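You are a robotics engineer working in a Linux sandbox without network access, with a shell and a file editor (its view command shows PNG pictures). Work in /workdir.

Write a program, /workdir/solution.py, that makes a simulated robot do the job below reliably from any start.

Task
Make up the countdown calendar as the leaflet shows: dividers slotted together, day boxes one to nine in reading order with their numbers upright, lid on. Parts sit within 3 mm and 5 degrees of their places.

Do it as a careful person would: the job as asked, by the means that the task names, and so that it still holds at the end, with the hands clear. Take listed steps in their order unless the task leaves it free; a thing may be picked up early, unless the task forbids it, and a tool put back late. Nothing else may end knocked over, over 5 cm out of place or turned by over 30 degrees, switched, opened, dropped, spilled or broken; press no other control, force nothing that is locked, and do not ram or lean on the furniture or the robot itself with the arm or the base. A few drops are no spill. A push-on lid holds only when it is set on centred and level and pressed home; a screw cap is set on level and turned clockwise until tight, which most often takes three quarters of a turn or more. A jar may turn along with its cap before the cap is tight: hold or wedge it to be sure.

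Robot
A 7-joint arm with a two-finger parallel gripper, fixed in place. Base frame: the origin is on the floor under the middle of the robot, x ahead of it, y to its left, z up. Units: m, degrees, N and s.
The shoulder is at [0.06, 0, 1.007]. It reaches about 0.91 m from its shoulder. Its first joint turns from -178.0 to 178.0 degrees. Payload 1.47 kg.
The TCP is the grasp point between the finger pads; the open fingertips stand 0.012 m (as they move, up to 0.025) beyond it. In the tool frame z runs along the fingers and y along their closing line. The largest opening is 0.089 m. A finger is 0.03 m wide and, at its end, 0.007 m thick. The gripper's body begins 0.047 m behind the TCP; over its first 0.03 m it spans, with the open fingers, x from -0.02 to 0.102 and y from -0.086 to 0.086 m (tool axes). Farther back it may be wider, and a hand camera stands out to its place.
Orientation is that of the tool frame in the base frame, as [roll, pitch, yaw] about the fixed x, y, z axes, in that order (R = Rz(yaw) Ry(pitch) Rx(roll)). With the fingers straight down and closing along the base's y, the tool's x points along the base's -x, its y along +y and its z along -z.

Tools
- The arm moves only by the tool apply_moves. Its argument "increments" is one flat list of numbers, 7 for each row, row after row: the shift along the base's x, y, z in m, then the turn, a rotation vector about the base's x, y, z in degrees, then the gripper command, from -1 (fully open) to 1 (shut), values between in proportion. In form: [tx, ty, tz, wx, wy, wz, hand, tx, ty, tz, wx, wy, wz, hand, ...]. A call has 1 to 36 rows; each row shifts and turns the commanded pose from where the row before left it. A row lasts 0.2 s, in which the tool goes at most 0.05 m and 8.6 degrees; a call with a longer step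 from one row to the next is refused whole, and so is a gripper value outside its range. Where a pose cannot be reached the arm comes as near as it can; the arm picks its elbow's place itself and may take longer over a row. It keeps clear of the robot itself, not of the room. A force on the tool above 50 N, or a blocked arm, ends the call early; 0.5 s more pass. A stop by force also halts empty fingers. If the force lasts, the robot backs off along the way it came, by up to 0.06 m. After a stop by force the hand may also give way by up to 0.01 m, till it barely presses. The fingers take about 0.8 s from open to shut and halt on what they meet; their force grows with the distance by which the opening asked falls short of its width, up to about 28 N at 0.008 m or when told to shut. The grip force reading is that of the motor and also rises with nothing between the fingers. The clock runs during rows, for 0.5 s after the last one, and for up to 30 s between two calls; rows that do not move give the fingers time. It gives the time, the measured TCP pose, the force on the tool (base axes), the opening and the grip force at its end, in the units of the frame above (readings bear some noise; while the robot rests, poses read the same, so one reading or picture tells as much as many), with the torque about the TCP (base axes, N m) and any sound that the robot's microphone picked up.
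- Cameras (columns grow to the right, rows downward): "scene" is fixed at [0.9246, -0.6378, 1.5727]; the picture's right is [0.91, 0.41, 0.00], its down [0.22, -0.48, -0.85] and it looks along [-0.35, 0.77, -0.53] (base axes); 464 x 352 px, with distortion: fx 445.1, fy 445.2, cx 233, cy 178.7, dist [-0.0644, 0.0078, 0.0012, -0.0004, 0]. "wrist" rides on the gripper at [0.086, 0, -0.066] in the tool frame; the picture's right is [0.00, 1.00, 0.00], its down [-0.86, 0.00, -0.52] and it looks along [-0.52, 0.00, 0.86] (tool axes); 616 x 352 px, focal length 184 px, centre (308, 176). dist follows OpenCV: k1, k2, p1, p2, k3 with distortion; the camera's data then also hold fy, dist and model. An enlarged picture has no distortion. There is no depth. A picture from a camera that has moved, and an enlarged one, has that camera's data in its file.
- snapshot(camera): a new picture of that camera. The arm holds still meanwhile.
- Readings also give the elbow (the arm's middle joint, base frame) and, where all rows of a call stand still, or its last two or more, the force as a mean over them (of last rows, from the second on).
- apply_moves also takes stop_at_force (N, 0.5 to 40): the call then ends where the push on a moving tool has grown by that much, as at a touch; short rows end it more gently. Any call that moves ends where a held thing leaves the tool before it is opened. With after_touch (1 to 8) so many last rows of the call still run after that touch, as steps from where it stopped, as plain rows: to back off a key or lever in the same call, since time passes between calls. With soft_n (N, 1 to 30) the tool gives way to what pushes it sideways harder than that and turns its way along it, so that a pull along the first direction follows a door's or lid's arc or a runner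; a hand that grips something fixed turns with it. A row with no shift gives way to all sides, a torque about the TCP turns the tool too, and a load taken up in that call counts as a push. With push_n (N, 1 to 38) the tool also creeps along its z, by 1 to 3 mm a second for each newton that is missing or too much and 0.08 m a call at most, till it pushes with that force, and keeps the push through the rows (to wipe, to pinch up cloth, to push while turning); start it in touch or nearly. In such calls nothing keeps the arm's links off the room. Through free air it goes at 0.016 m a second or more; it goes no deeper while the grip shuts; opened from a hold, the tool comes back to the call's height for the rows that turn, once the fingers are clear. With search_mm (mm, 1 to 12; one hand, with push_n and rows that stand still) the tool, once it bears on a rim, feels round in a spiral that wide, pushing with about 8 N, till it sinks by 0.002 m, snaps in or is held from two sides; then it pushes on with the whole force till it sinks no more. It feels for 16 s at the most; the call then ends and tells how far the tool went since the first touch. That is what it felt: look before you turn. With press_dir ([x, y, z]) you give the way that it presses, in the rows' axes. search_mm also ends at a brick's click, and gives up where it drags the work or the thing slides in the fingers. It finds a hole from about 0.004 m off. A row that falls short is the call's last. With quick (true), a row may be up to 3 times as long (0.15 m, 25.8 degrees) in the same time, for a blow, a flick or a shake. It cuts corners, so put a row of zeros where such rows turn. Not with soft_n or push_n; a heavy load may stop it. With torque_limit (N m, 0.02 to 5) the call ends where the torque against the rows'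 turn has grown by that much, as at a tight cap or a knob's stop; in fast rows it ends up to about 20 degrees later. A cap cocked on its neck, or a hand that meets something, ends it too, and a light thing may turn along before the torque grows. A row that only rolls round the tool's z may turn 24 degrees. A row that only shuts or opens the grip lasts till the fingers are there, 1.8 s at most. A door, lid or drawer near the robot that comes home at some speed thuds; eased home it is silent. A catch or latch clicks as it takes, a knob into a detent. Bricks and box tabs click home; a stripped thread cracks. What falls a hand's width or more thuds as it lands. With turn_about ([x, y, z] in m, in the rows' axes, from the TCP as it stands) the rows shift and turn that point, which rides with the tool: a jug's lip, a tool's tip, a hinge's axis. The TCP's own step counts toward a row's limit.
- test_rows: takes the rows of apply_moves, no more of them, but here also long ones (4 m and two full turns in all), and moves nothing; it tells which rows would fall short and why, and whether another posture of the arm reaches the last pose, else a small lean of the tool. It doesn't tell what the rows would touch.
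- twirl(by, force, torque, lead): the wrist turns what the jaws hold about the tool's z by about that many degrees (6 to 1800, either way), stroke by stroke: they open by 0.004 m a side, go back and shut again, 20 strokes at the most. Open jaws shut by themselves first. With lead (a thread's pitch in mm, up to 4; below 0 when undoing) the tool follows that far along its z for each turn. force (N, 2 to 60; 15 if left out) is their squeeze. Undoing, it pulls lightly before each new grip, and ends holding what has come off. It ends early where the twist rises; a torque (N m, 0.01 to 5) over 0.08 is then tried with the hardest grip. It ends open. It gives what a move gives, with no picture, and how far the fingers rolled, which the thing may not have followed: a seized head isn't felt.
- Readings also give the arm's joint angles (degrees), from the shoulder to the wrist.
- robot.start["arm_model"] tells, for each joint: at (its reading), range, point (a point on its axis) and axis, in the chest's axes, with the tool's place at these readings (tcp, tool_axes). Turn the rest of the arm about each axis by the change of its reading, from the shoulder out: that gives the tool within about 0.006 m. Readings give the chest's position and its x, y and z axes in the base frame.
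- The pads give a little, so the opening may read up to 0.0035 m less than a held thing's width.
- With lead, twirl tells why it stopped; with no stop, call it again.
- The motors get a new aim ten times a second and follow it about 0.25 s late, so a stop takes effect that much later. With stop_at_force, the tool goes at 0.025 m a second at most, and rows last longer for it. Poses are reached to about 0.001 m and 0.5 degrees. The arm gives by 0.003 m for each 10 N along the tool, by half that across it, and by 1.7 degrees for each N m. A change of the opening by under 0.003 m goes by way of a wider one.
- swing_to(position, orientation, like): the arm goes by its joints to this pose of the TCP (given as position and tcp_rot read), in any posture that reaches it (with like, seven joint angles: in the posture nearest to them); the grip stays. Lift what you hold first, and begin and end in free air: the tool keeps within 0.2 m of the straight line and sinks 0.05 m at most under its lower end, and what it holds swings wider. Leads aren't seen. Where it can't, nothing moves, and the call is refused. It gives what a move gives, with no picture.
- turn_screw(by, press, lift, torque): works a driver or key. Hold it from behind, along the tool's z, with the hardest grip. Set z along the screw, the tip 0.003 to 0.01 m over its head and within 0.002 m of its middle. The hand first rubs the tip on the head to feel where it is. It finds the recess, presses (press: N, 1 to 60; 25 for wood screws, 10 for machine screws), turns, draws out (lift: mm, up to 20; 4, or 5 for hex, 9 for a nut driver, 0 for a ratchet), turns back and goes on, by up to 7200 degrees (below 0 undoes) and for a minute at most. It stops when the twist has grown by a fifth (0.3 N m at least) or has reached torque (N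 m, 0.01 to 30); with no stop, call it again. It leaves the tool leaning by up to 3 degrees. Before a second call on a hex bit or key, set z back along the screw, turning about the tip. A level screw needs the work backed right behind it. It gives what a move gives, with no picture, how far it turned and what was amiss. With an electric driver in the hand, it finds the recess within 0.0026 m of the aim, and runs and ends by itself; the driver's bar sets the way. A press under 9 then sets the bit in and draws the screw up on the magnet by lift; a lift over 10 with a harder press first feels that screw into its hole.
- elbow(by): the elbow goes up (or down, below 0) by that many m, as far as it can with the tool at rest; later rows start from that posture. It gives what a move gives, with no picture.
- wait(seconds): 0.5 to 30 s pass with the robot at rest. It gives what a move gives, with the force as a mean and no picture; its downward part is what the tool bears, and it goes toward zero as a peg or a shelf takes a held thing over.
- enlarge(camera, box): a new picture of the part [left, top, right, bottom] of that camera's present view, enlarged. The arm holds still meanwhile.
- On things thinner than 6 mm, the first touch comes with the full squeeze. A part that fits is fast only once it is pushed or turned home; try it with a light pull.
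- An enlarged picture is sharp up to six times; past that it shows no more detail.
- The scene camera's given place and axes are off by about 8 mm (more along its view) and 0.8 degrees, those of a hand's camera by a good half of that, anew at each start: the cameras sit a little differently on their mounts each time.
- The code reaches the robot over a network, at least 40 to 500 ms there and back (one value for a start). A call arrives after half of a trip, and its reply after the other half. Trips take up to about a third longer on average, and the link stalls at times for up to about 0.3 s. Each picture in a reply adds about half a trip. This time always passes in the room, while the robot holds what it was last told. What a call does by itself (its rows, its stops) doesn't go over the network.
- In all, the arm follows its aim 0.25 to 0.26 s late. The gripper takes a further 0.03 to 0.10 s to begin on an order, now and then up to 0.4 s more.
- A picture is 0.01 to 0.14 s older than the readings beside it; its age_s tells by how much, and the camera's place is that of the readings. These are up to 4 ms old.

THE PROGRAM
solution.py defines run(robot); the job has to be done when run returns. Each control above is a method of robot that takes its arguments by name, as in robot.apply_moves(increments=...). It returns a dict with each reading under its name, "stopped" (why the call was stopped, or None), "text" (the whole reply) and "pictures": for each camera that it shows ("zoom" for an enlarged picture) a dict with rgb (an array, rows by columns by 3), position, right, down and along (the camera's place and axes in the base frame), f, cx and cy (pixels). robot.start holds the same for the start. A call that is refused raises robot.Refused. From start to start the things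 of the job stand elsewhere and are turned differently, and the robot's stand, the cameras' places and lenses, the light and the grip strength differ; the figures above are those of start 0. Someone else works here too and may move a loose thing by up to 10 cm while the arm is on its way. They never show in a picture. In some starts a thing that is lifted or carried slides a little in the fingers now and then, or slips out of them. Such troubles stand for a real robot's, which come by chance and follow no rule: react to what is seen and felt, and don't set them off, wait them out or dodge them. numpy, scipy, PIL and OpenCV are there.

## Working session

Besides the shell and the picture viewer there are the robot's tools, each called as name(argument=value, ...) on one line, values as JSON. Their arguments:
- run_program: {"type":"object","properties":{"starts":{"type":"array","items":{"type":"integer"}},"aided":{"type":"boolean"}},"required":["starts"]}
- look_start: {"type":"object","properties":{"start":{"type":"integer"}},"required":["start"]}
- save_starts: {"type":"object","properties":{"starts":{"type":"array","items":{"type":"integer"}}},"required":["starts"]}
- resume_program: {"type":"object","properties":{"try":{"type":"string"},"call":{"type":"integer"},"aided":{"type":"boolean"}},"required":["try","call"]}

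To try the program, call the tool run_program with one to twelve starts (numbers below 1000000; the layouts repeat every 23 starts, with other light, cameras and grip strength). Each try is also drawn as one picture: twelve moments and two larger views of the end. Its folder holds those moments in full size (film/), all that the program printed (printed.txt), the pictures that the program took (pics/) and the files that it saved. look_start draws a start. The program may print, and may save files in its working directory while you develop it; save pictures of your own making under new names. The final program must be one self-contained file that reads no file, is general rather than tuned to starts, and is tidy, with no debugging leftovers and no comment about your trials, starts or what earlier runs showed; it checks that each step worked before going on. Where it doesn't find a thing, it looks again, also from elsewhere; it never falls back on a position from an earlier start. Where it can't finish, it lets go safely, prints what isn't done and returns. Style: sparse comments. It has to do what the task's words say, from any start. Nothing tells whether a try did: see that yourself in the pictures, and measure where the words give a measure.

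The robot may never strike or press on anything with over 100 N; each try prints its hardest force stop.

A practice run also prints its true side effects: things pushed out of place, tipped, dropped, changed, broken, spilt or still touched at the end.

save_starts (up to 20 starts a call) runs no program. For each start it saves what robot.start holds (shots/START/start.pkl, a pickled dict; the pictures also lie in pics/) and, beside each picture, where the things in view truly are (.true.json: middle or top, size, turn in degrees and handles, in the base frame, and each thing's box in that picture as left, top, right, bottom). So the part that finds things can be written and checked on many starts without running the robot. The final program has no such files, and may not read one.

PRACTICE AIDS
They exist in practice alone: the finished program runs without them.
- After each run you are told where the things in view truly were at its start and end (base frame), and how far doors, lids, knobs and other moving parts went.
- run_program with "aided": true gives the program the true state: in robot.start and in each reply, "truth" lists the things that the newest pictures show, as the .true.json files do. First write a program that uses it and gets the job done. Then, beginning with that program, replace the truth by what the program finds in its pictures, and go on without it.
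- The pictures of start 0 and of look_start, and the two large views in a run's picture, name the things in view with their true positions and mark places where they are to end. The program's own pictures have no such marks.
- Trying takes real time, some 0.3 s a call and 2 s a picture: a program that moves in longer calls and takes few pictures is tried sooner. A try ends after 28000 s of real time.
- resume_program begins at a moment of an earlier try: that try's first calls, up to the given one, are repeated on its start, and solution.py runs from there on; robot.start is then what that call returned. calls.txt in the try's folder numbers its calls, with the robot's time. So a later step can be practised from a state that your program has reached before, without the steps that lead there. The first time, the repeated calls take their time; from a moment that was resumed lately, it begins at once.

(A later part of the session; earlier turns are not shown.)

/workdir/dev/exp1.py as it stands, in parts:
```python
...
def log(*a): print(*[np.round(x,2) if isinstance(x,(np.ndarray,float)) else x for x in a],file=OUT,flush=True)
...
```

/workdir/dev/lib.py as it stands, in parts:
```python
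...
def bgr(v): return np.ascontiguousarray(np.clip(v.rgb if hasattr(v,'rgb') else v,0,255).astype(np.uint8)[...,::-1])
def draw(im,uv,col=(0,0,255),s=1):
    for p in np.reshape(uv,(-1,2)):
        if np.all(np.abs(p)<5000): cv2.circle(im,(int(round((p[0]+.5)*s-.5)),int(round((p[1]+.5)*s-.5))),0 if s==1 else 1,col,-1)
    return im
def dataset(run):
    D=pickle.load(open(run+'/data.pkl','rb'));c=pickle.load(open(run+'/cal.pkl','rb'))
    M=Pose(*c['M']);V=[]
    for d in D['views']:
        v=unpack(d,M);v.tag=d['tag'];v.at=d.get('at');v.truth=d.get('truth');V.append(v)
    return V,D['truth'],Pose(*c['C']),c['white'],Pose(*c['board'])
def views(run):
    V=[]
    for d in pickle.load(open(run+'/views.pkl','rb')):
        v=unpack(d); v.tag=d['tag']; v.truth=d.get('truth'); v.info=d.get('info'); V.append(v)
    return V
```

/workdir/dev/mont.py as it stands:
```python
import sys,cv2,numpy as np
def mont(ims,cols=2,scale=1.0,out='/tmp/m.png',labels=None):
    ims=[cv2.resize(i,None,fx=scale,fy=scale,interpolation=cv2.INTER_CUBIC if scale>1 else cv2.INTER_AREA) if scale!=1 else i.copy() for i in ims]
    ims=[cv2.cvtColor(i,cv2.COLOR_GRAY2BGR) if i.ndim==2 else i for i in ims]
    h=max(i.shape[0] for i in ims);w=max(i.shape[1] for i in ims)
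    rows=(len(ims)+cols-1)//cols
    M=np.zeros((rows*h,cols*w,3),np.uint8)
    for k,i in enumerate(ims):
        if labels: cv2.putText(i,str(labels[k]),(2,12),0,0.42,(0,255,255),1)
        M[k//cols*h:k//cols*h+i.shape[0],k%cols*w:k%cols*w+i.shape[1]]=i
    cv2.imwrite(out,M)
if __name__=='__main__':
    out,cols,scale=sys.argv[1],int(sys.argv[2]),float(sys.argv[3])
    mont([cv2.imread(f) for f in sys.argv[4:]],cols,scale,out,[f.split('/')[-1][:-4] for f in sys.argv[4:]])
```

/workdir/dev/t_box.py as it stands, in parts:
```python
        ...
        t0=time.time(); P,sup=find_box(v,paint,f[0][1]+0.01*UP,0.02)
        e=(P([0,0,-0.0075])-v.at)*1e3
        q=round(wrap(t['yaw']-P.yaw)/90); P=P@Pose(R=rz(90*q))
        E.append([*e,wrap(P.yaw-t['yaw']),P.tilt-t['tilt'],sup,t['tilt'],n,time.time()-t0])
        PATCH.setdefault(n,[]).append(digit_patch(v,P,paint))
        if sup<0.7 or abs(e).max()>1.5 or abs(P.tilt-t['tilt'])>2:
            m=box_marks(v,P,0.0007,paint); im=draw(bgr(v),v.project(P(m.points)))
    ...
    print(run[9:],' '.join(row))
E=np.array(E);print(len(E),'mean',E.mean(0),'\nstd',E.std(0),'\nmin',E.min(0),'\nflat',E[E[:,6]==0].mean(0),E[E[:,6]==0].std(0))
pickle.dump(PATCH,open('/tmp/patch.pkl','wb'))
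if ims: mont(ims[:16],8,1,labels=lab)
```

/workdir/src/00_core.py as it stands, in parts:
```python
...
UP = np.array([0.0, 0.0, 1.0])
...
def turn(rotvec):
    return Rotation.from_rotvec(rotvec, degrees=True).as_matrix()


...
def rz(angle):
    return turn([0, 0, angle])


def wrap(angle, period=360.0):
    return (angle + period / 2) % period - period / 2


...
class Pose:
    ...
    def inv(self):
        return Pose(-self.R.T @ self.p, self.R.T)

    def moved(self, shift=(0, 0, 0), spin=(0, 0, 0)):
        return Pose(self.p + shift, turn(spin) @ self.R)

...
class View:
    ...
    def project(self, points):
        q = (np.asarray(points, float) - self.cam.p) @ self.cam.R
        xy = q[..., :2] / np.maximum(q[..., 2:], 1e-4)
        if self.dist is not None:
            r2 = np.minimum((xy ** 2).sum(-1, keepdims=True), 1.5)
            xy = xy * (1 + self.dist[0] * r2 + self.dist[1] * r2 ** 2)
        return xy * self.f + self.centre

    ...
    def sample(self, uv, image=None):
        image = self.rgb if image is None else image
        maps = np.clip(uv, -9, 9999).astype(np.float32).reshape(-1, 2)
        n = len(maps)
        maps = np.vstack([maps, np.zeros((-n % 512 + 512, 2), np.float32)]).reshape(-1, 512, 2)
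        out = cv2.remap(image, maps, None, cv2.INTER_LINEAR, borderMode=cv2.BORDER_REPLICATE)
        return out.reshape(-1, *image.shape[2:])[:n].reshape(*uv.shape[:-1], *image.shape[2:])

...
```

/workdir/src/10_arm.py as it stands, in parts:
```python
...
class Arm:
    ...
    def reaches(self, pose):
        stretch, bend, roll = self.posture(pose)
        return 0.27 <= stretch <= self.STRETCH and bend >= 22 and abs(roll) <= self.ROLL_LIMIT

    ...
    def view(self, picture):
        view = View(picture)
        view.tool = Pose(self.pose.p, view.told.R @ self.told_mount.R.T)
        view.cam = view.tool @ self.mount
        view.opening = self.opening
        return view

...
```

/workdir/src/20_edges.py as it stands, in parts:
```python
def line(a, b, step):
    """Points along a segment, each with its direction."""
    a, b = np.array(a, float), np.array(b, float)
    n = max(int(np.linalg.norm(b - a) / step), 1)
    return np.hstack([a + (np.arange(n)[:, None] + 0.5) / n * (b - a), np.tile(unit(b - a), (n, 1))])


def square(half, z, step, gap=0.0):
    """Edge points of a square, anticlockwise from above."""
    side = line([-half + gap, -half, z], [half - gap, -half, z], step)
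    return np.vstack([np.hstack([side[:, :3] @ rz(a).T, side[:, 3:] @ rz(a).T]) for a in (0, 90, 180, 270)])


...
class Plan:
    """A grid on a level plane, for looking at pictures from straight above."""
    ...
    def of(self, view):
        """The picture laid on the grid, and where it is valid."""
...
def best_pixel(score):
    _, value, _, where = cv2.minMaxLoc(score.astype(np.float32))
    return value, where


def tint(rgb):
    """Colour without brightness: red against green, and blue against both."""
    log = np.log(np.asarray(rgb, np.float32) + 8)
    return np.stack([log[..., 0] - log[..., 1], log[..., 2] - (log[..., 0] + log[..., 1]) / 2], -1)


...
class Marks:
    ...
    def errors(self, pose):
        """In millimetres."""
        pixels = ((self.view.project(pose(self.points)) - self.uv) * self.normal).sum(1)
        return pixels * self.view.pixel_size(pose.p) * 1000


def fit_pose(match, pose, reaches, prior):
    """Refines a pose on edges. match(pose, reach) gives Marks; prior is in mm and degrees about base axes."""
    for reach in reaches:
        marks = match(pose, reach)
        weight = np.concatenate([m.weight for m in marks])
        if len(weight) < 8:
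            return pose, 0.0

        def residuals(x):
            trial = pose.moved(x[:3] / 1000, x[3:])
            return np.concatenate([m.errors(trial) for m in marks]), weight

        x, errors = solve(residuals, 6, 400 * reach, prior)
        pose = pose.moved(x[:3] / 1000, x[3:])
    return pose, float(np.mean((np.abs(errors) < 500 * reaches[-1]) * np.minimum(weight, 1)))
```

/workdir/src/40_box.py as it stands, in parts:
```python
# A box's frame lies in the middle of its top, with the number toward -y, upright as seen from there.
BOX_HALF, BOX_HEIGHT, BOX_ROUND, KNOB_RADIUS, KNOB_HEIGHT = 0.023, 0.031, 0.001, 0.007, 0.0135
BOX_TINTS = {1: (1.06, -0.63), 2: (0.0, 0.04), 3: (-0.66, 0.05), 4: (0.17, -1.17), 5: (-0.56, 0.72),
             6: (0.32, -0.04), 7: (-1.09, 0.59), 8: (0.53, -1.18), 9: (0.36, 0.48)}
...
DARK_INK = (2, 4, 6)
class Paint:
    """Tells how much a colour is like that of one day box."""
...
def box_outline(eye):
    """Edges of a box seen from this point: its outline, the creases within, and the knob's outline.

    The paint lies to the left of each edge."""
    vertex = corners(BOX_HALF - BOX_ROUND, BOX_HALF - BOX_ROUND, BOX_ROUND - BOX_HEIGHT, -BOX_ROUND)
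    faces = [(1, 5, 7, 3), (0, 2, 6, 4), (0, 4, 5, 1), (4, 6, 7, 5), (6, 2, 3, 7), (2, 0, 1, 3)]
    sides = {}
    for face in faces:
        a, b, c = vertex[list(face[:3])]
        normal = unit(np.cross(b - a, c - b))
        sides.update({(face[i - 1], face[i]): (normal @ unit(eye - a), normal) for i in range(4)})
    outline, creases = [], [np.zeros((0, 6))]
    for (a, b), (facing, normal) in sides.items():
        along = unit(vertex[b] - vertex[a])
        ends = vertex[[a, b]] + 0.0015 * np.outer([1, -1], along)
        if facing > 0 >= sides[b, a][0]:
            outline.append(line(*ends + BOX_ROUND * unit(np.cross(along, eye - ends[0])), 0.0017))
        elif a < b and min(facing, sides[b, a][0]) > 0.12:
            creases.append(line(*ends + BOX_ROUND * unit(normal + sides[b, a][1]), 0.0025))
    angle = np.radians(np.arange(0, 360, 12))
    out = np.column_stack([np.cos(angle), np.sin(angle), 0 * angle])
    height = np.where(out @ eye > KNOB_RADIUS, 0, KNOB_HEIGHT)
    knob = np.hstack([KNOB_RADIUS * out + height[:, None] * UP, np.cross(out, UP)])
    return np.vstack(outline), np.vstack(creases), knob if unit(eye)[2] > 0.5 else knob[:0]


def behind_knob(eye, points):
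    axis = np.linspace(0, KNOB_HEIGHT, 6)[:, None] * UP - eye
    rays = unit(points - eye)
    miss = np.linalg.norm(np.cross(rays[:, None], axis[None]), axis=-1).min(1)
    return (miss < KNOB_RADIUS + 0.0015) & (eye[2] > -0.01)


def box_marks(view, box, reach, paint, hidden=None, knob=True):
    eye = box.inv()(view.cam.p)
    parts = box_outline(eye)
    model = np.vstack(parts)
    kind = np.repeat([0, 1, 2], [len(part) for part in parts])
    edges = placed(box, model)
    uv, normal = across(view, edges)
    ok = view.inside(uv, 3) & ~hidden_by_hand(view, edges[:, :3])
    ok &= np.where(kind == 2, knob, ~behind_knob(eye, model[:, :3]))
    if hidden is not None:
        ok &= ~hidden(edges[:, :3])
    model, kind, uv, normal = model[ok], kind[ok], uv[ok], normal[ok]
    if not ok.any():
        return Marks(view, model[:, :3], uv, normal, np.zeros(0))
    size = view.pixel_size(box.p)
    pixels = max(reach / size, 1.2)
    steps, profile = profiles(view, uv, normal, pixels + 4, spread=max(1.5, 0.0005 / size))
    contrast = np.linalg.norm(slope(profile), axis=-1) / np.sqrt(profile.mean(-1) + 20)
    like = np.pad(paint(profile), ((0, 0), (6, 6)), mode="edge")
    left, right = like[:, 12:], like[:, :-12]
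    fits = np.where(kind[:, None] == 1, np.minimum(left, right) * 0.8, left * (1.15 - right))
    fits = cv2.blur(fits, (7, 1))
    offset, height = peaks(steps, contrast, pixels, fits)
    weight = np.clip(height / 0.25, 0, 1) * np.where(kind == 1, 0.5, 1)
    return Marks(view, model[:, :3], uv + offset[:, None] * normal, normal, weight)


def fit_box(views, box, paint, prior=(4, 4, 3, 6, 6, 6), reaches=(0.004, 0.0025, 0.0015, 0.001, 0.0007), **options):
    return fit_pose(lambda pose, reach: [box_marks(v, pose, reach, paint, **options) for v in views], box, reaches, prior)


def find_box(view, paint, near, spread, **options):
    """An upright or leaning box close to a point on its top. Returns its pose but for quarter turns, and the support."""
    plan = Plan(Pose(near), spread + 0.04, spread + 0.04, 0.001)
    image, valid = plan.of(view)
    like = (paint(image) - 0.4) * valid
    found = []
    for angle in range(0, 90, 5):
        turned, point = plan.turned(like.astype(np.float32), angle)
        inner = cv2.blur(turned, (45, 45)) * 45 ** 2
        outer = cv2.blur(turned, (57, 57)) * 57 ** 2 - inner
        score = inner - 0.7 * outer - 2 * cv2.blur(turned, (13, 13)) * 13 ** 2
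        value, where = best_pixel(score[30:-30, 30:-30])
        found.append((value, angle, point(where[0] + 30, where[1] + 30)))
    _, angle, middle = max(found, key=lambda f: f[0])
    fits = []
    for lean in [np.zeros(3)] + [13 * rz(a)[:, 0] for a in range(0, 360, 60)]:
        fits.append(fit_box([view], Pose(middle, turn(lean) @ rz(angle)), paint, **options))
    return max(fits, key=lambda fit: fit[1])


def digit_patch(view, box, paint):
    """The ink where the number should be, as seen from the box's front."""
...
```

```bash
cd /workdir; sed -i 's/= 0.023, 0.031, 0.001, 0.007, 0.0135/= 0.02285, 0.032, 0.0015, 0.0069, 0.0133/' src/40_box.py; sed -i 's/P(\[0,0,-0.0075\])/P([0,0,-0.0095])/' dev/t_box.py; time python3 dev/t_box.py runs/010_* | cut -c1-170
```

```text
1 5 0.81 17/13 [-0.59  0.95 -0.42  0.31  4.43  0.81 13.    5.    0.31]
1 7 0.79 3/0 [ 0.45  0.1  -0.31 -0.39  3.22  0.79  0.    7.    0.36]
start1 1:0.79/0.24 11 2:0.84/0.83 13 3:0.69/0.04 15 4:0.72/0.09 2 5:0.83/0.04 12 6:0.78/0.07 2 7:0.71/0.05 16 8:0.69/0.12 7 9:0.82/0.06 3
11 2 0.79 0/0 [0.74 0.8  2.61 0.33 0.15 0.79 0.   2.   0.41]
11 3 0.75 9/0 [ 0.48 -1.   -1.2  -0.85  8.71  0.75  0.    3.    0.47]
11 4 0.87 1/0 [-0.15 -0.07  2.08 -0.01  0.86  0.87  0.    4.    0.47]
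11 9 0.76 3/0 [ 0.81 -0.28 -1.02  0.06  2.91  0.76  0.    9.    0.48]
start11 1:0.81/0.03 9 2:0.86/0.41 5 3:0.67/0.07 9 4:0.78/0.11 3 5:0.70/0.06 9 6:0.81/0.03 3 7:0.73/0.03 11 8:0.62/0.13 7 9:0.75/0.02 16
12 1 0.86 3/0 [-0.54 -0.34 -0.25  0.26  2.83  0.86  0.    1.    0.36]
12 3 0.83 2/0 [-1.11 -0.65 -3.4   0.3   2.22  0.83  0.    3.    0.31]
12 4 0.84 3/0 [ 0.   -0.    0.89  0.18  2.92  0.84  0.    4.    0.4 ]
12 5 0.83 7/0 [-0.51 -0.83 -2.32 -0.64  6.58  0.83  0.    5.    0.34]
12 7 0.82 8/0 [ 1.4  -1.77 -4.55  0.48  8.19  0.82  0.    7.    0.36]
12 9 0.86 3/0 [ 0.06 -0.78 -1.1  -0.09  2.88  0.86  0.    9.    0.38]
start12 1:0.73/0.02 3 2:0.81/0.51 9 3:0.57/0.07 6 4:0.72/0.12 6 5:0.73/0.11 4 6:0.74/0.49 4 7:0.79/0.03 15 8:0.66/0.14 10 9:0.83/0.02 2
15 3 0.81 0/0 [ 0.12 -0.6  -1.67  0.74  0.27  0.81  0.    3.    0.42]
15 7 0.77 4/0 [ 0.85 -1.34 -2.9   0.38  3.78  0.77  0.    7.    0.46]
15 9 0.79 2/0 [ 0.76 -0.31 -1.59  0.35  2.26  0.79  0.    9.    0.45]
start15 1:0.74/0.02 4 2:0.85/0.78 12 3:0.55/0.09 2 4:0.82/0.06 6 5:0.73/0.05 7 6:0.89/0.10 4 7:0.74/0.16 17 8:0.69/0.19 7 9:0.77/0.14 6
17 2 0.93 4/0 [ 0.39  0.81  1.45 -0.46  4.09  0.93  0.    2.    0.41]
17 3 0.82 6/0 [-0.47 -0.09  0.3   0.1   5.99  0.82  0.    3.    0.39]
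17 4 0.87 12/12 [ 0.06 -0.4  -1.61 -0.92 -0.12  0.87 12.    4.    0.52]
17 6 0.87 16/16 [-1.04  0.32 -2.7   0.13  0.36  0.87 16.    6.    0.44]
17 7 0.83 0/0 [ 0.3  -0.61 -2.18  0.65  0.41  0.83  0.    7.    0.42]
17 8 0.87 9/0 [-0.86 -1.41 -1.61  1.19  8.66  0.87  0.    8.    0.39]
start17 1:0.73/0.03 9 2:0.82/0.67 6 3:0.68/0.04 13 4:0.75/0.10 13 5:0.76/0.09 11 6:0.69/0.05 5 7:0.76/0.04 1 8:0.66/0.16 5 9:0.80/0.02 13
3 5 0.82 4/0 [ 0.17 -0.43 -1.16  0.86  3.97  0.82  0.    5.    0.35]
3 7 0.90 5/0 [-0.62 -0.03 -1.72 -0.35  5.42  0.9   0.    7.    0.33]
start3 1:0.73/0.05 3 2:0.82/0.73 6 3:0.69/0.21 1 4:0.79/0.09 3 5:0.68/0.12 6 6:0.93/0.82 3 7:0.67/0.24 4 8:0.67/0.14 13 9:0.80/0.10 13
6 3 0.84 1/0 [ 0.58  0.52 -1.82  0.63  0.71  0.84  0.    3.    0.34]
6 6 0.84 5/11 [ 0.12 -0.24 -2.47 -0.37 -5.84  0.84 11.    6.    0.37]
6 7 0.84 6/0 [-0.02 -0.24 -1.79  0.18  5.52  0.84  0.    7.    0.33]
6 8 0.85 7/0 [-0.09 -0.48 -1.08 -0.3   6.64  0.85  0.    8.    0.45]
6 9 0.80 1/0 [ 0.11 -0.71 -2.45 -0.28  1.23  0.8   0.    9.    0.48]
start6 1:0.74/0.08 3 2:0.56/0.54 109 3:0.61/0.33 5 4:0.74/0.10 6 5:0.75/0.29 4 6:0.65/0.45 11 7:0.75/0.30 14 8:0.39/0.37 15 9:0.81/0.12 3
8 2 0.86 0/0 [ 0.19 -0.17  1.81  0.32  0.4   0.86  0.    2.    0.35]
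8 3 0.80 8/12 [-0.64  0.26  0.55  0.81 -3.82  0.8  12.    3.    0.32]
8 4 0.78 9/0 [-0.49  0.59  0.53  0.48  8.89  0.78  0.    4.    0.31]
8 5 0.78 7/0 [-0.47  0.8   0.37  0.16  6.89  0.78  0.    5.    0.31]
8 6 0.80 2/0 [-0.5   0.1   0.99 -0.47  2.26  0.8   0.    6.    0.43]
start8 1:0.73/0.02 5 2:0.86/0.65 2 3:0.72/0.07 15 4:0.33/0.08 7 5:0.69/0.06 7 6:0.67/0.05 4 7:0.65/0.04 3 8:0.30/0.07 5 9:0.77/0.04 11
71 mean [-0.04 -0.17 -0.55  0.11  1.72  0.83  2.44  5.04  0.39] 
std [0.51 0.55 1.25 0.45 2.71 0.04 4.8  2.58 0.07] 
min [-1.11 -1.77 -4.55 -0.92 -5.84  0.72  0.    1.    0.3 ] 
flat [ 0.01 -0.21 -0.48  0.11  2.29  0.83  0.    5.16  0.39] [0.51 0.57 1.32 0.41 2.55 0.04 0.   2.55 0.06]
real	0m49.471s
user	0m49.324s
sys	0m0.603s
```

View /tmp/m.png

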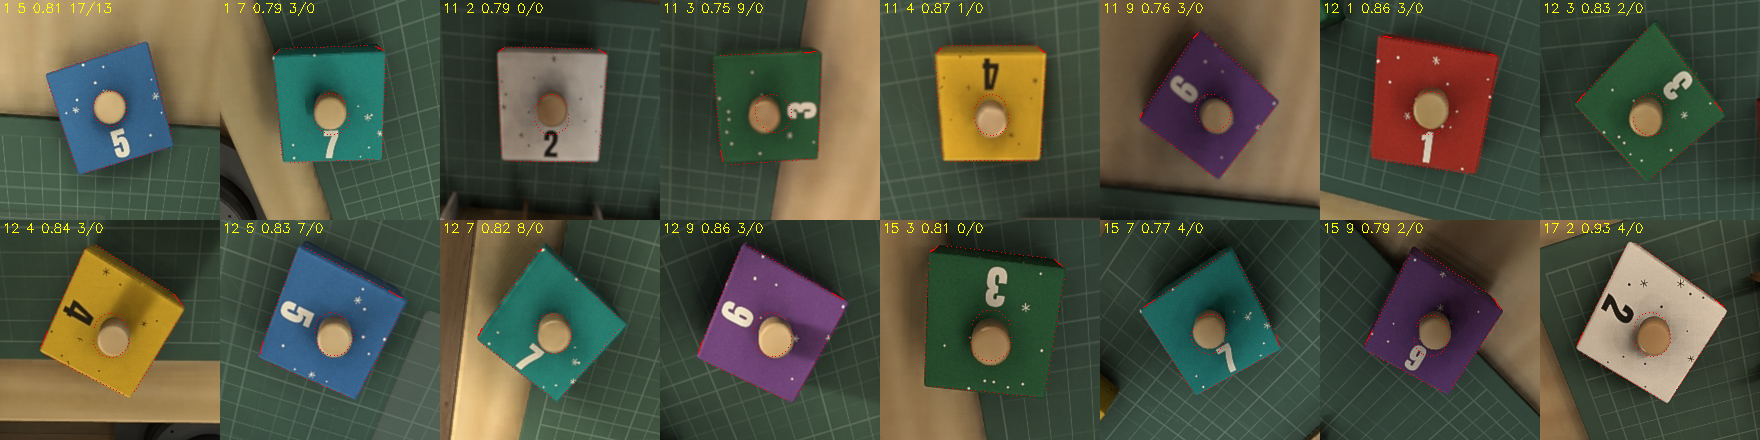

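```bash
cd /workdir; python3 - <<'E'
s=open('src/20_edges.py').read()
s=s.replace("""    return pose, float(np.mean((np.abs(errors) < 500 * reaches[-1]) * np.minimum(weight, 1)))""","""    return pose, float(np.mean(np.minimum(weight, 1) / (1 + (errors / (500 * reaches[-1])) ** 2)))""")
open('src/20_edges.py','w').write(s)
s=open('src/40_box.py').read()
s=s.replace("""    weight = np.clip(height / 0.25, 0, 1) * np.where(kind == 1, 0.5, 1)""","""    weight = np.clip(height / 0.25, 0, 1) * np.choose(kind, [1, 0.7, 2])""")
s=s.replace("""    for lean in [np.zeros(3)] + [13 * rz(a)[:, 0] for a in range(0, 360, 60)]:
        fits.append(fit_box([view], Pose(middle, turn(lean) @ rz(angle)), paint, **options))
    return max(fits, key=lambda fit: fit[1])""","""    for lean in [np.zeros(3)] + [13 * rz(a)[:, 0] for a in range(0, 360, 60)]:
        start = Pose(middle, turn(lean) @ rz(angle))
        start, _ = fit_box([view], start, paint, (5, 5, 2, 0.1, 0.1, 6), (0.005, 0.003, 0.002), **options)
        fits.append(fit_box([view], start, paint, reaches=(0.002, 0.0015, 0.001, 0.0007), **options))
    return max(fits, key=lambda fit: fit[1] - 0.001 * fit[0].tilt)""")
open('src/40_box.py','w').write(s)
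E
sed -i 's/sup<0.7 or abs(e).max()>1.5/sup<0.5 or abs(e).max()>2.5/' dev/t_box.py; python3 dev/t_box.py runs/010_* | grep -v ^start | cut -c1-170
```

```text
1 3 0.77 3/11 [ 0.49 -1.02 -0.48 -0.25 -7.9   0.77 11.    3.    0.48]
1 5 0.77 8/13 [ 0.07 -0.3   0.99  0.43 -5.22  0.77 13.    5.    0.5 ]
1 7 0.71 3/0 [ 0.43  0.13 -0.4  -0.37  3.29  0.71  0.    7.    0.74]
1 9 0.74 2/0 [ 0.69 -1.11  0.67 -0.04  2.14  0.74  0.    9.    0.57]
11 2 0.78 0/0 [0.78 0.8  2.56 0.31 0.24 0.78 0.   2.   0.42]
11 3 0.70 7/0 [ 0.95 -0.3  -1.1  -0.2   7.2   0.7   0.    3.    0.43]
11 7 0.70 9/0 [ 1.   -0.65 -3.11  0.11  9.43  0.7   0.    7.    0.47]
11 8 0.73 5/0 [-0.81 -1.13 -2.13 -0.2   4.69  0.73  0.    8.    0.55]
11 9 0.71 5/0 [ 0.86  0.2  -1.15  1.22  5.23  0.71  0.    9.    0.45]
12 1 0.77 5/0 [-0.55  0.49  1.17 -0.02  4.91  0.77  0.    1.    0.45]
12 3 0.77 3/0 [-1.2  -0.73 -3.49  0.59  3.41  0.77  0.    3.    0.61]
12 5 0.76 4/0 [ 0.16 -0.27 -1.26 -0.76  4.45  0.76  0.    5.    0.55]
12 7 0.77 8/0 [ 1.41 -1.8  -4.64  0.45  8.33  0.77  0.    7.    0.6 ]
12 9 0.79 4/0 [ 0.04 -0.94 -1.38 -0.03  3.87  0.79  0.    9.    0.42]
15 6 0.82 3/0 [-0.14 -0.49 -0.7   0.59  3.33  0.82  0.    6.    0.52]
15 7 0.74 5/0 [ 0.86 -1.4  -2.93  0.59  4.68  0.74  0.    7.    0.69]
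15 9 0.75 2/0 [ 0.71 -0.26 -1.47  0.35  2.28  0.75  0.    9.    0.5 ]
17 2 0.88 4/0 [ 0.41  0.81  1.46 -0.46  4.09  0.88  0.    2.    0.53]
17 3 0.79 7/0 [-0.74 -0.52 -0.2  -0.34  6.69  0.79  0.    3.    0.48]
17 6 0.82 17/16 [-1.28  0.4  -3.5   0.39  0.79  0.82 16.    6.    0.49]
17 7 0.75 7/0 [ 0.36 -1.12 -2.15  0.46  7.36  0.75  0.    7.    0.49]
17 8 0.82 4/0 [-0.46 -0.28  0.35  0.6   3.86  0.82  0.    8.    0.51]
3 1 0.70 10/0 [-1.63 -0.06 -3.4   0.01 10.11  0.7   0.    1.    0.53]
3 2 0.83 3/0 [0.34 0.67 0.46 0.23 3.44 0.83 0.   2.   0.48]
3 3 0.72 7/0 [ 0.8  -0.08  0.47 -0.1   7.04  0.72  0.    3.    0.49]
3 5 0.79 4/0 [-0.31 -0.04 -0.21  0.45  3.53  0.79  0.    5.    0.61]
3 7 0.84 5/0 [-0.66 -0.04 -1.82 -0.33  5.4   0.84  0.    7.    0.71]
6 4 0.86 3/0 [-0.68 -0.19 -1.4   0.35  2.62  0.86  0.    4.    0.65]
6 6 0.79 8/11 [ 0.44 -0.28 -1.23  0.16 -3.31  0.79 11.    6.    0.63]
6 7 0.80 4/0 [-0.08  0.06 -1.7  -0.29  3.85  0.8   0.    7.    0.68]
6 8 0.77 6/0 [-0.1  -0.2  -0.76 -0.01  5.99  0.77  0.    8.    0.65]
6 9 0.76 2/0 [-0.29 -1.05 -3.09 -0.31  2.05  0.76  0.    9.    0.68]
8 6 0.73 4/0 [-0.68 -0.06  0.42 -0.72  3.98  0.73  0.    6.    0.64]
71 mean [-0.04 -0.21 -0.6   0.13  1.99  0.79  2.44  5.04  0.55] 
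std [0.6  0.56 1.37 0.45 3.02 0.05 4.8  2.58 0.09] 
min [-1.63 -1.8  -4.64 -0.93 -7.9   0.69  0.    1.    0.41] 
flat [-0.   -0.23 -0.56  0.1   2.82  0.79  0.    5.16  0.55] [0.61 0.59 1.44 0.4  2.58 0.05 0.   2.55 0.1 ]
```

```bash
cd /workdir; cat > /tmp/a.py <<'E'
import sys; sys.path.insert(0,'/workdir/dev')
from lib import *
ims=[]
for st,n in ((12,7),(3,1),(11,7),(17,3)):
    V,T,C,w,B=dataset(f'runs/010_start{st}')
    paint=Paint(n,w)
    def PP(v):
        t=[t for t in v.truth if np.allclose(t['centre'],v.at)][0]
        return Pose([*v.at[:2],0.780],rz(t['yaw']))
    v=max([v for v in V if v.tag=='box'],key=lambda v:paint(v.sample(v.project(PP(v)(square(0.015,0,0.004)[:,:3])))).mean())
    P,s=fit_box([v],PP(v),paint,prior=(3,3,.1,.1,.1,3),reaches=(0.002,0.001,0.001)); print(s)
    m=box_marks(v,P,0.001,paint); S=4
    im=cv2.resize(bgr(v),None,fx=S,fy=S,interpolation=cv2.INTER_CUBIC)
    draw(im,v.project(P(m.points)),(0,0,255),S); draw(im,m.uv[m.weight>0.3],(0,255,255),S)
    c=(v.project(P.p)*S).astype(int); ims.append(im[max(c[1]-380,0):c[1]+340,max(c[0]-360,0):c[0]+360])
mont(ims,2,1)
E
python3 /tmp/a.py
```

```text
0.5918583901579332
0.7939461797315897
0.7166858385208312
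0.7292616004195619
```

View /tmp/m.png

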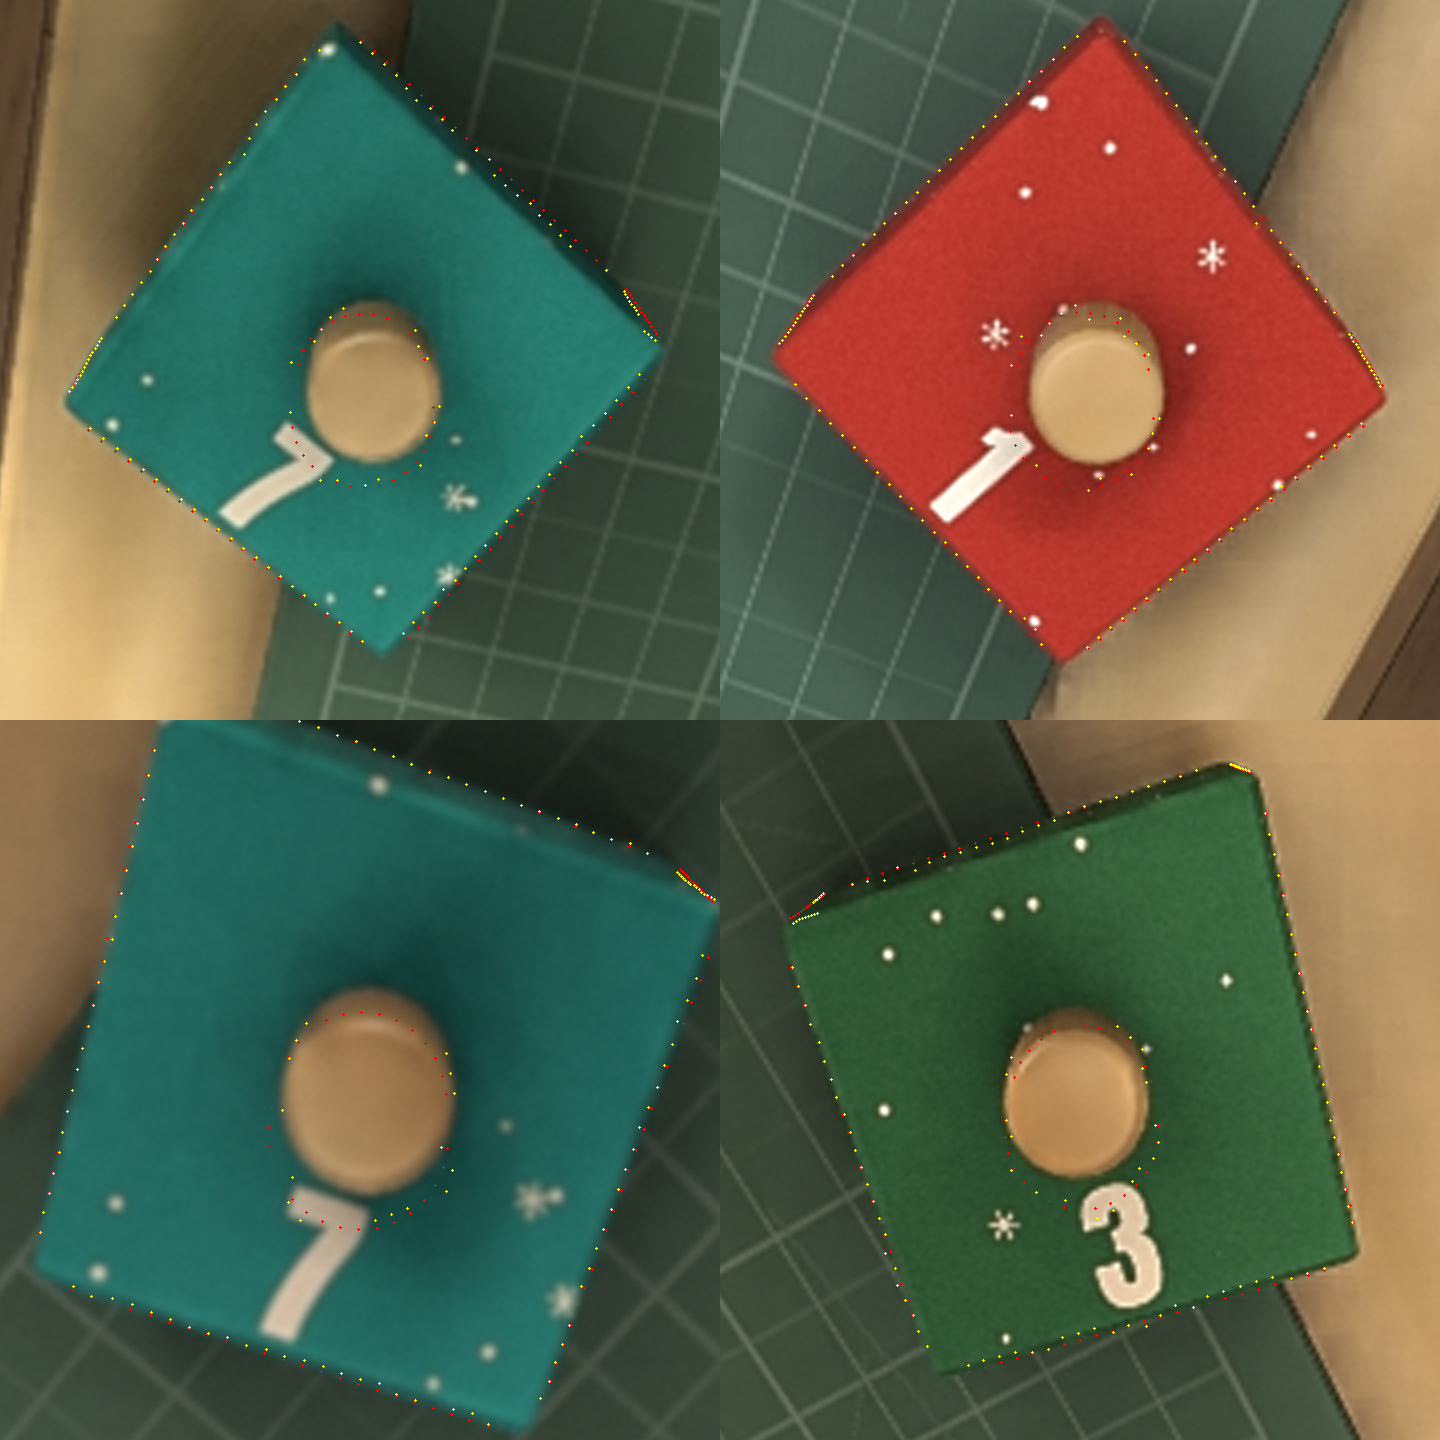

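```bash
cd /workdir; python3 - <<'E'
s=open('src/40_box.py').read()
s=s.replace("BOX_TINTS =","KNOB_AT = np.array([0, 0.002, 0])\nBOX_TINTS =",1)
s=s.replace("""    height = np.where(out @ eye > KNOB_RADIUS, 0, KNOB_HEIGHT)
    knob = np.hstack([KNOB_RADIUS * out + height[:, None] * UP, np.cross(out, UP)])""","""    height = np.where(out @ (eye - KNOB_AT) > KNOB_RADIUS, 0, KNOB_HEIGHT)
    knob = np.hstack([KNOB_AT + KNOB_RADIUS * out + height[:, None] * UP, np.cross(out, UP)])""")
s=s.replace("axis = np.linspace(0, KNOB_HEIGHT, 6)[:, None] * UP - eye","axis = KNOB_AT + np.linspace(0, KNOB_HEIGHT, 6)[:, None] * UP - eye")
open('src/40_box.py','w').write(s)
E
cat > /tmp/a.py <<'E'
import sys; sys.path.insert(0,'/workdir/dev')
import lib
from lib import *
items=[]
for run in sorted(glob.glob('runs/010_*')):
    V,T,C,w,B=dataset(run)
    for v in V:
        if v.tag=='box':
            t=[t for t in v.truth if np.allclose(t['centre'],v.at)][0]
            if t['tilt']==0 and t['foot_top_z'][0]>=0.747:
                P=Pose([*v.at[:2],0.779],rz(t['yaw']))
                n=max(range(1,10),key=lambda n:Paint(n,w)(v.sample(v.project(P(square(0.015,0,0.004)[:,:3])))).mean())
                items.append((v,P,Paint(n,w),0))
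V=views('runs/013_start17'); w=dataset('runs/010_start17')[3]
for v in V:
    if v.tag.startswith('box') and v.tag.endswith('pre'):
        t=min([t for t in v.truth if t['name']=='day box'],key=lambda t:np.linalg.norm(t['centre']-v.tool.p))
        P=Pose([*t['centre'][:2],0.779],rz(t['yaw']))
        n=max(range(1,10),key=lambda n:Paint(n,w)(v.sample(v.project(P(square(0.015,0,0.004)[:,:3])))).mean())
        items.append((v,P,Paint(n,w),1))
items=[it for k,it in enumerate(items) if it[3] or k%2==0]
names=['BOX_HALF','BOX_HEIGHT','BOX_ROUND','KNOB_RADIUS','KNOB_HEIGHT']
def cost(par):
    for k,x in zip(names,par): setattr(lib,k,x/1000)
    lib.KNOB_AT[:2]=par[5:]/1000
    c=[]
    for v,P,paint,ob in items:
        P=Pose([*P.p[:2],0.748+lib.BOX_HEIGHT],P.R)
        P,s=fit_box([v],P,paint,prior=(3,3,.3,.1,.1,3),reaches=(0.002,0.001,0.001))
        m=box_marks(v,P,0.001,paint); e=m.errors(P)
        c.append((4 if ob else 1)*np.sum(m.weight*np.log(1+(e/0.2)**2))/m.weight.sum())
    return np.mean(c)
p=np.array([22.85,32,1.5,6.9,12,0,2])
for it in range(3):
    for i,st in enumerate([.1,.4,.4,.15,.5,.2,.2]):
        f=[cost(p+k*st*np.eye(7)[i]) for k in (-1,0,1)]
        p[i]+=st*np.clip((f[0]-f[2])/(2*max(f[0]-2*f[1]+f[2],1e-6)),-1.5,1.5)
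    print(p,f[1])
E
time python3 /tmp/a.py
```

```text
[22.83 31.8   1.32  6.68 11.29  0.19  2.06] 0.7222081431778014
[22.79 31.97  1.45  6.45 12.04  0.02  2.03] 0.5154965767913863
[22.78 32.03  1.43  6.4  11.97  0.02  2.03] 0.49493058124800593
real	1m27.634s
user	1m26.903s
sys	0m0.812s
```

```bash
cd /workdir; python3 - <<'E'
s=open('src/40_box.py').read()
s=s.replace("= 0.02285, 0.032, 0.0015, 0.0069, 0.0133","= 0.0228, 0.032, 0.0015, 0.0064, 0.012")
a=s.index('def find_box')
s=s[:a]+'''def ink_by_side(view, box, paint):
    """How much ink lies where the number would be, for each quarter turn of the box."""
    plan = Plan(box, 0.024, 0.024, 0.0004)
    image, valid = plan.of(view)
    light = -np.log(image.max(-1) + 10) if paint.number in DARK_INK else np.log(image.min(-1) + 10)
    ink = np.clip(cv2.morphologyEx(light, cv2.MORPH_TOPHAT, np.ones((13, 13), np.uint8)) / 0.35 - 0.7, 0, 1)
    shares = []
    for quarter in range(4):
        frame = (box @ Pose(R=rz(90 * quarter))).inv()
        points = frame(plan.points.reshape(-1, 3))
        patch = (np.abs(points[:, 0]) < 0.0042) & (np.abs(points[:, 1] + 0.0155) < 0.0055) & valid.ravel()
        patch[patch] = ~behind_knob(frame(view.cam.p), points[patch])
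        shares.append(float(ink.ravel()[patch].sum() / max(patch.sum(), 250)))
    return np.array(shares)


def find_box(view, paint, near, spread, **options):
    """An upright or leaning box close to a point on its top. Returns its pose and the support that it has."""
    plan = Plan(Pose(near), spread + 0.04, spread + 0.04, 0.001)
    image, valid = plan.of(view)
    like = (paint(image) - 0.4) * valid
    found = []
    for angle in range(0, 90, 5):
        turned, point = plan.turned(like.astype(np.float32), angle)
        inner = cv2.blur(turned, (45, 45)) * 45 ** 2
        outer = cv2.blur(turned, (57, 57)) * 57 ** 2 - inner
        score = inner - 0.7 * outer - 2 * cv2.blur(turned, (13, 13)) * 13 ** 2
        value, where = best_pixel(score[30:-30, 30:-30])
        found.append((value, angle, point(where[0] + 30, where[1] + 30)))
    _, angle, middle = max(found, key=lambda f: f[0])
    rough = (5, 5, 2, 0.1, 0.1, 6), (0.005, 0.003, 0.002)
    box, _ = fit_box([view], Pose(middle, rz(angle)), paint, *rough, knob=False, **options)
    box = box @ Pose(R=rz(90 * np.argmax(ink_by_side(view, box, paint))))
    fits = []
    for lean in [np.zeros(3)] + [13 * rz(a)[:, 0] for a in range(0, 360, 60)]:
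        start, _ = fit_box([view], box.moved(spin=lean), paint, *rough, **options)
        fits.append(fit_box([view], start, paint, reaches=(0.002, 0.0015, 0.001, 0.0007), **options))
    box, support = max(fits, key=lambda fit: fit[1] - 0.001 * fit[0].tilt)
    ink = ink_by_side(view, box, paint)
    return box, support * (ink[0] > max(0.12, 1.5 * ink[1:].max()))
'''
open('src/40_box.py','w').write(s)
s=open('dev/t_box.py').read()
s=s.replace("q=round(wrap(t['yaw']-P.yaw)/90); P=P@Pose(R=rz(90*q))","ink=ink_by_side(v,P,paint)").replace("n,time.time()-t0]","n,time.time()-t0,ink[0],ink[1:].max()]").replace("        PATCH.setdefault(n,[]).append(digit_patch(v,P,paint))\n","").replace("E.min(0),","E.min(0),'\\nmax',E.max(0),")
open('dev/t_box.py','w').write(s)
E
python3 dev/t_box.py runs/010_* | grep -v ^start | cut -c1-170
```

```text
1 6 0.87 3/0 [0.17 0.22 1.59 0.32 2.71 0.87 0.   6.   0.67 0.54 0.  ]
11 2 0.88 1/0 [0.58 0.96 3.11 0.39 0.71 0.88 0.   2.   0.55 0.4  0.  ]
11 4 0.89 0/0 [-0.03 -0.26  2.54  0.    0.41  0.89  0.    4.    0.68  0.46  0.  ]
12 3 0.82 2/0 [-1.13 -0.4  -2.83  0.66  1.66  0.82  0.    3.    0.55  0.69  0.07]
12 7 0.84 3/0 [ 1.18 -1.11 -2.93  0.3   3.27  0.84  0.    7.    0.71  0.51  0.12]
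12 9 0.91 3/0 [-0.07 -0.74 -0.62 -0.02  2.59  0.91  0.    9.    0.54  0.7   0.02]
6 4 0.95 2/0 [-0.42 -0.2  -0.55  0.44  2.43  0.95  0.    4.    0.54  0.56  0.01]
6 8 0.92 3/0 [ 0.09 -0.62 -0.14  0.29  2.52  0.92  0.    8.    0.5   0.68  0.02]
71 mean [-0.01 -0.12  0.14  0.1   0.43  0.89  2.44  5.04  0.61  0.56  0.04] 
std [0.45 0.43 1.12 0.41 0.76 0.05 4.8  2.58 0.09 0.1  0.04] 
min [-1.13 -1.11 -2.93 -0.91 -0.92  0.74  0.    1.    0.49  0.4   0.  ] 
max [ 1.18  0.96  3.11  1.26  3.27  0.98 16.    9.    0.77  0.71  0.15] 
flat [ 0.05 -0.12  0.31  0.1   0.59  0.89  0.    5.16  0.61  0.56  0.04] [0.44 0.43 1.13 0.36 0.76 0.05 0.   2.55 0.09 0.1  0.04]
```

```bash
cd /workdir; cat > /tmp/a.py <<'E'
import sys; sys.path.insert(0,'/workdir/dev')
from lib import *
ims=[]
for run in sorted(glob.glob('runs/010_*')):
    V,T,C,w,B=dataset(run)
    v=[v for v in V if v.tag=='rack'][0]
    D=sorted([t for t in T if t['name']=='divider'],key=lambda t:np.array(t['centre'])@B.R[:,1])
    D=[Pose([*t['centre'][:2],0.788],rz(t['yaw'])) for t in D]
    out=[]
    def col(v,p): c=np.median(v.sample(v.project(p)),0); return f'{tint(c)-w}{c.max():4.0f}'
    L=line([-.07,0,0],[.07,0,0],.004)[:,:3]
    print(run[9:],'grey top',col(v,D[2](L)),'side',col(v,D[0](L*.5-0.01*UP)),'brown top',col(v,D[1](L)),'side',col(v,D[3](L*.5-.008*UP)),'base',col(v,D[1](L*.4+[0,.02,-.034])),'rail',col(v,D[1](L*.01+[.06,.02,-.02])))
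    S=[v for v in V if v.tag=='survey']
    mid=Pose(np.mean([d.p for d in D],0),D[0].R)
    plan=Plan(mid,.12,.12,.0008)
    for u in (S[0],v): ims.append(bgr(plan.of(u)[0])[::-1])
mont(ims,6,1)
E
python3 /tmp/a.py
```

```text
start1 grey top [-0.01  0.06] 237 side [ 0.09 -0.12] 109 brown top [ 0.23 -0.37] 155 side [ 0.23 -0.41] 164 base [ 0.13 -0.26] 144 rail [ 0.11 -0.26] 180
start11 grey top [-0.02  0.05] 180 side [ 0.13 -0.16] 100 brown top [ 0.24 -0.4 ] 132 side [ 0.24 -0.41] 137 base [ 0.14 -0.25] 129 rail [ 0.12 -0.26] 172
start12 grey top [0.   0.04] 200 side [ 0.14 -0.2 ]  75 brown top [ 0.23 -0.38] 120 side [ 0.3  -0.53] 123 base [ 0.14 -0.22]  96 rail [ 0.12 -0.22] 116
start15 grey top [-0.01  0.05] 201 side [ 0.08 -0.12]  87 brown top [ 0.21 -0.37] 129 side [ 0.27 -0.49] 105 base [ 0.11 -0.22] 125 rail [ 0.1  -0.23] 153
start17 grey top [-0.02  0.07] 194 side [ 0.09 -0.1 ]  94 brown top [ 0.2  -0.36] 134 side [ 0.21 -0.35] 135 base [ 0.13 -0.26] 118 rail [ 0.12 -0.26] 159
start3 grey top [-0.01  0.05] 229 side [ 0.1  -0.11]  92 brown top [ 0.22 -0.39] 134 side [ 0.32 -0.62]  74 base [ 0.12 -0.2 ] 144 rail [ 0.09 -0.18] 174
start6 grey top [-0.11  0.23] 255 side [ 0.09 -0.14] 172 brown top [ 0.18 -0.37] 190 side [ 0.38 -0.89] 111 base [ 0.12 -0.26] 194 rail [ 0.1  -0.22] 239
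start8 grey top [-0.06  0.12] 155 side [ 0.08 -0.06]  71 brown top [ 0.23 -0.38] 101 side [ 0.18 -0.31] 113 base [ 0.12 -0.2 ]  97 rail [ 0.13 -0.24] 130
```

View /tmp/m.png

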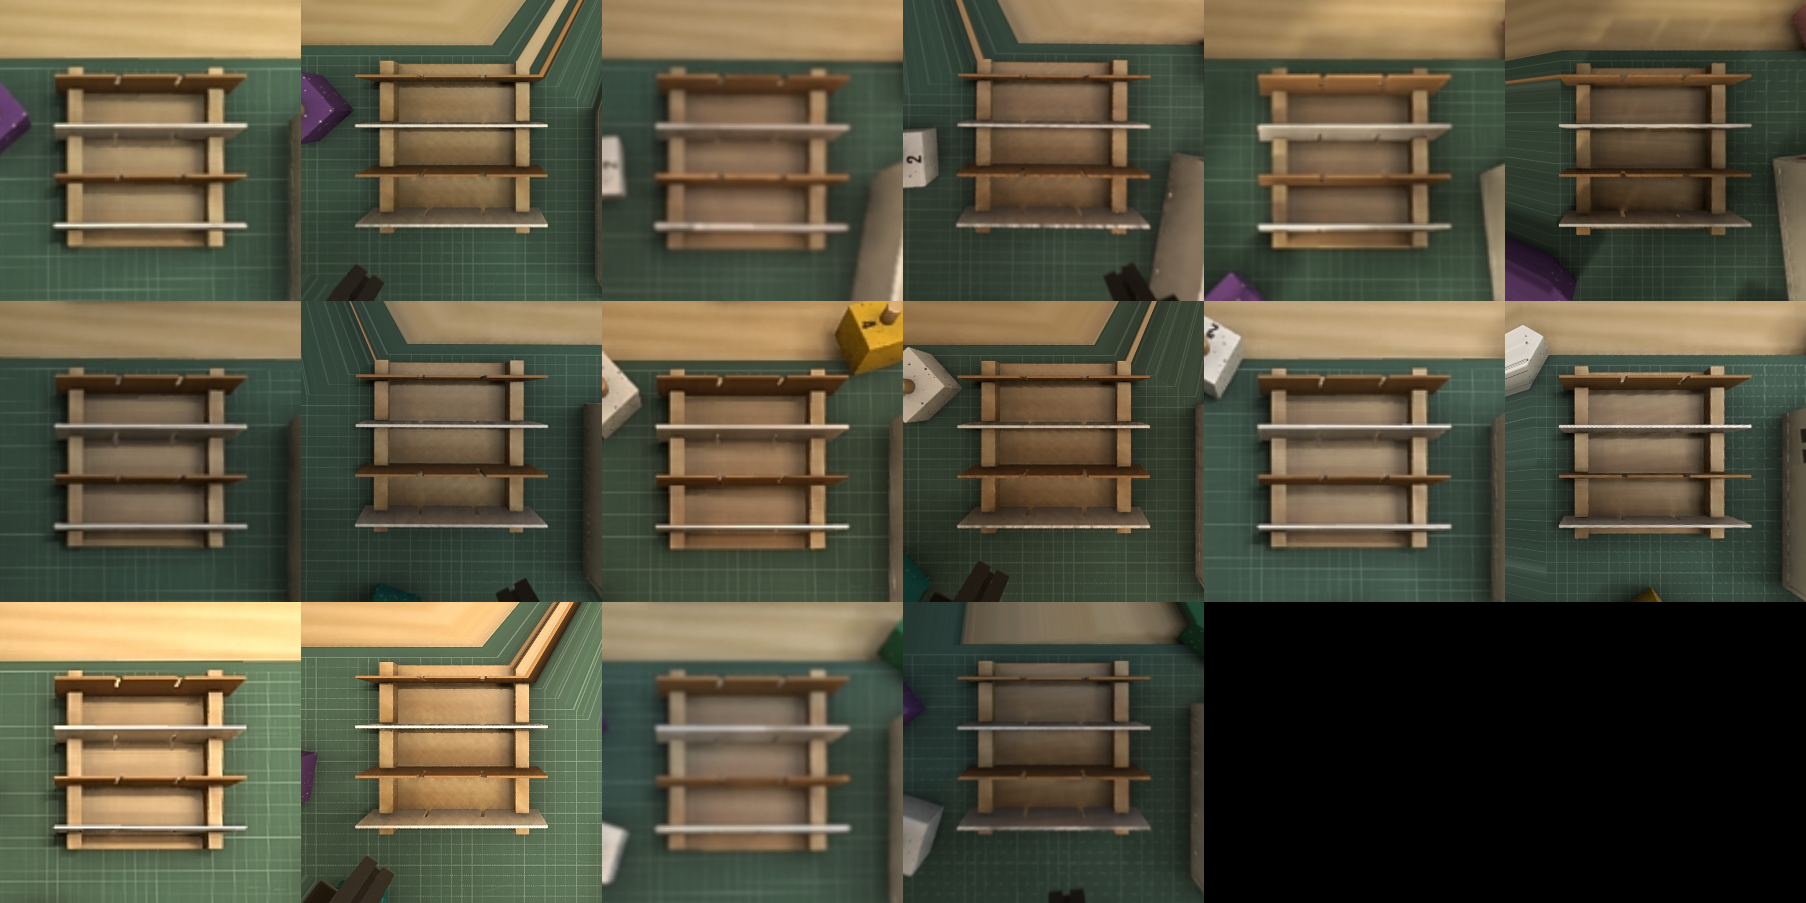

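```bash
cd /workdir; cat > /tmp/a.py <<'E'
import sys; sys.path.insert(0,'/workdir/dev')
from lib import *
ims=[]
for run in sorted(glob.glob('runs/010_*')):
    V,T,C,w,B=dataset(run)
    v=[v for v in V if v.tag=='lid'][0]
    t=[t for t in T if t['name']=='calendar lid'][0]; print(run,t['tilt'],t['foot_top_z'],B.inv()(t['centre']),B.p[2])
    S=[v for v in V if v.tag=='survey']
    plan=Plan(Pose([*t['centre'][:2],0.751],rz(t['yaw'])),.11,.11,.0005)
    for u in (S[2],v): ims.append(bgr(plan.of(u)[0])[::-1])
mont(ims,4,1)
E
python3 /tmp/a.py
```

```text
runs/010_start1 0 [0.748, 0.773] [0.26 0.1  0.01] 0.75
runs/010_start11 0 [0.748, 0.773] [0.37 0.09 0.01] 0.75
runs/010_start12 0 [0.748, 0.773] [0.36 0.03 0.01] 0.75
runs/010_start15 0 [0.748, 0.773] [0.38 0.09 0.01] 0.75
runs/010_start17 0 [0.748, 0.773] [0.31 0.08 0.01] 0.75
runs/010_start3 4 [0.74, 0.78] [ 0.39 -0.07  0.01] 0.75
runs/010_start6 0 [0.748, 0.773] [0.39 0.07 0.01] 0.75
runs/010_start8 0 [0.748, 0.773] [0.32 0.12 0.01] 0.75
```

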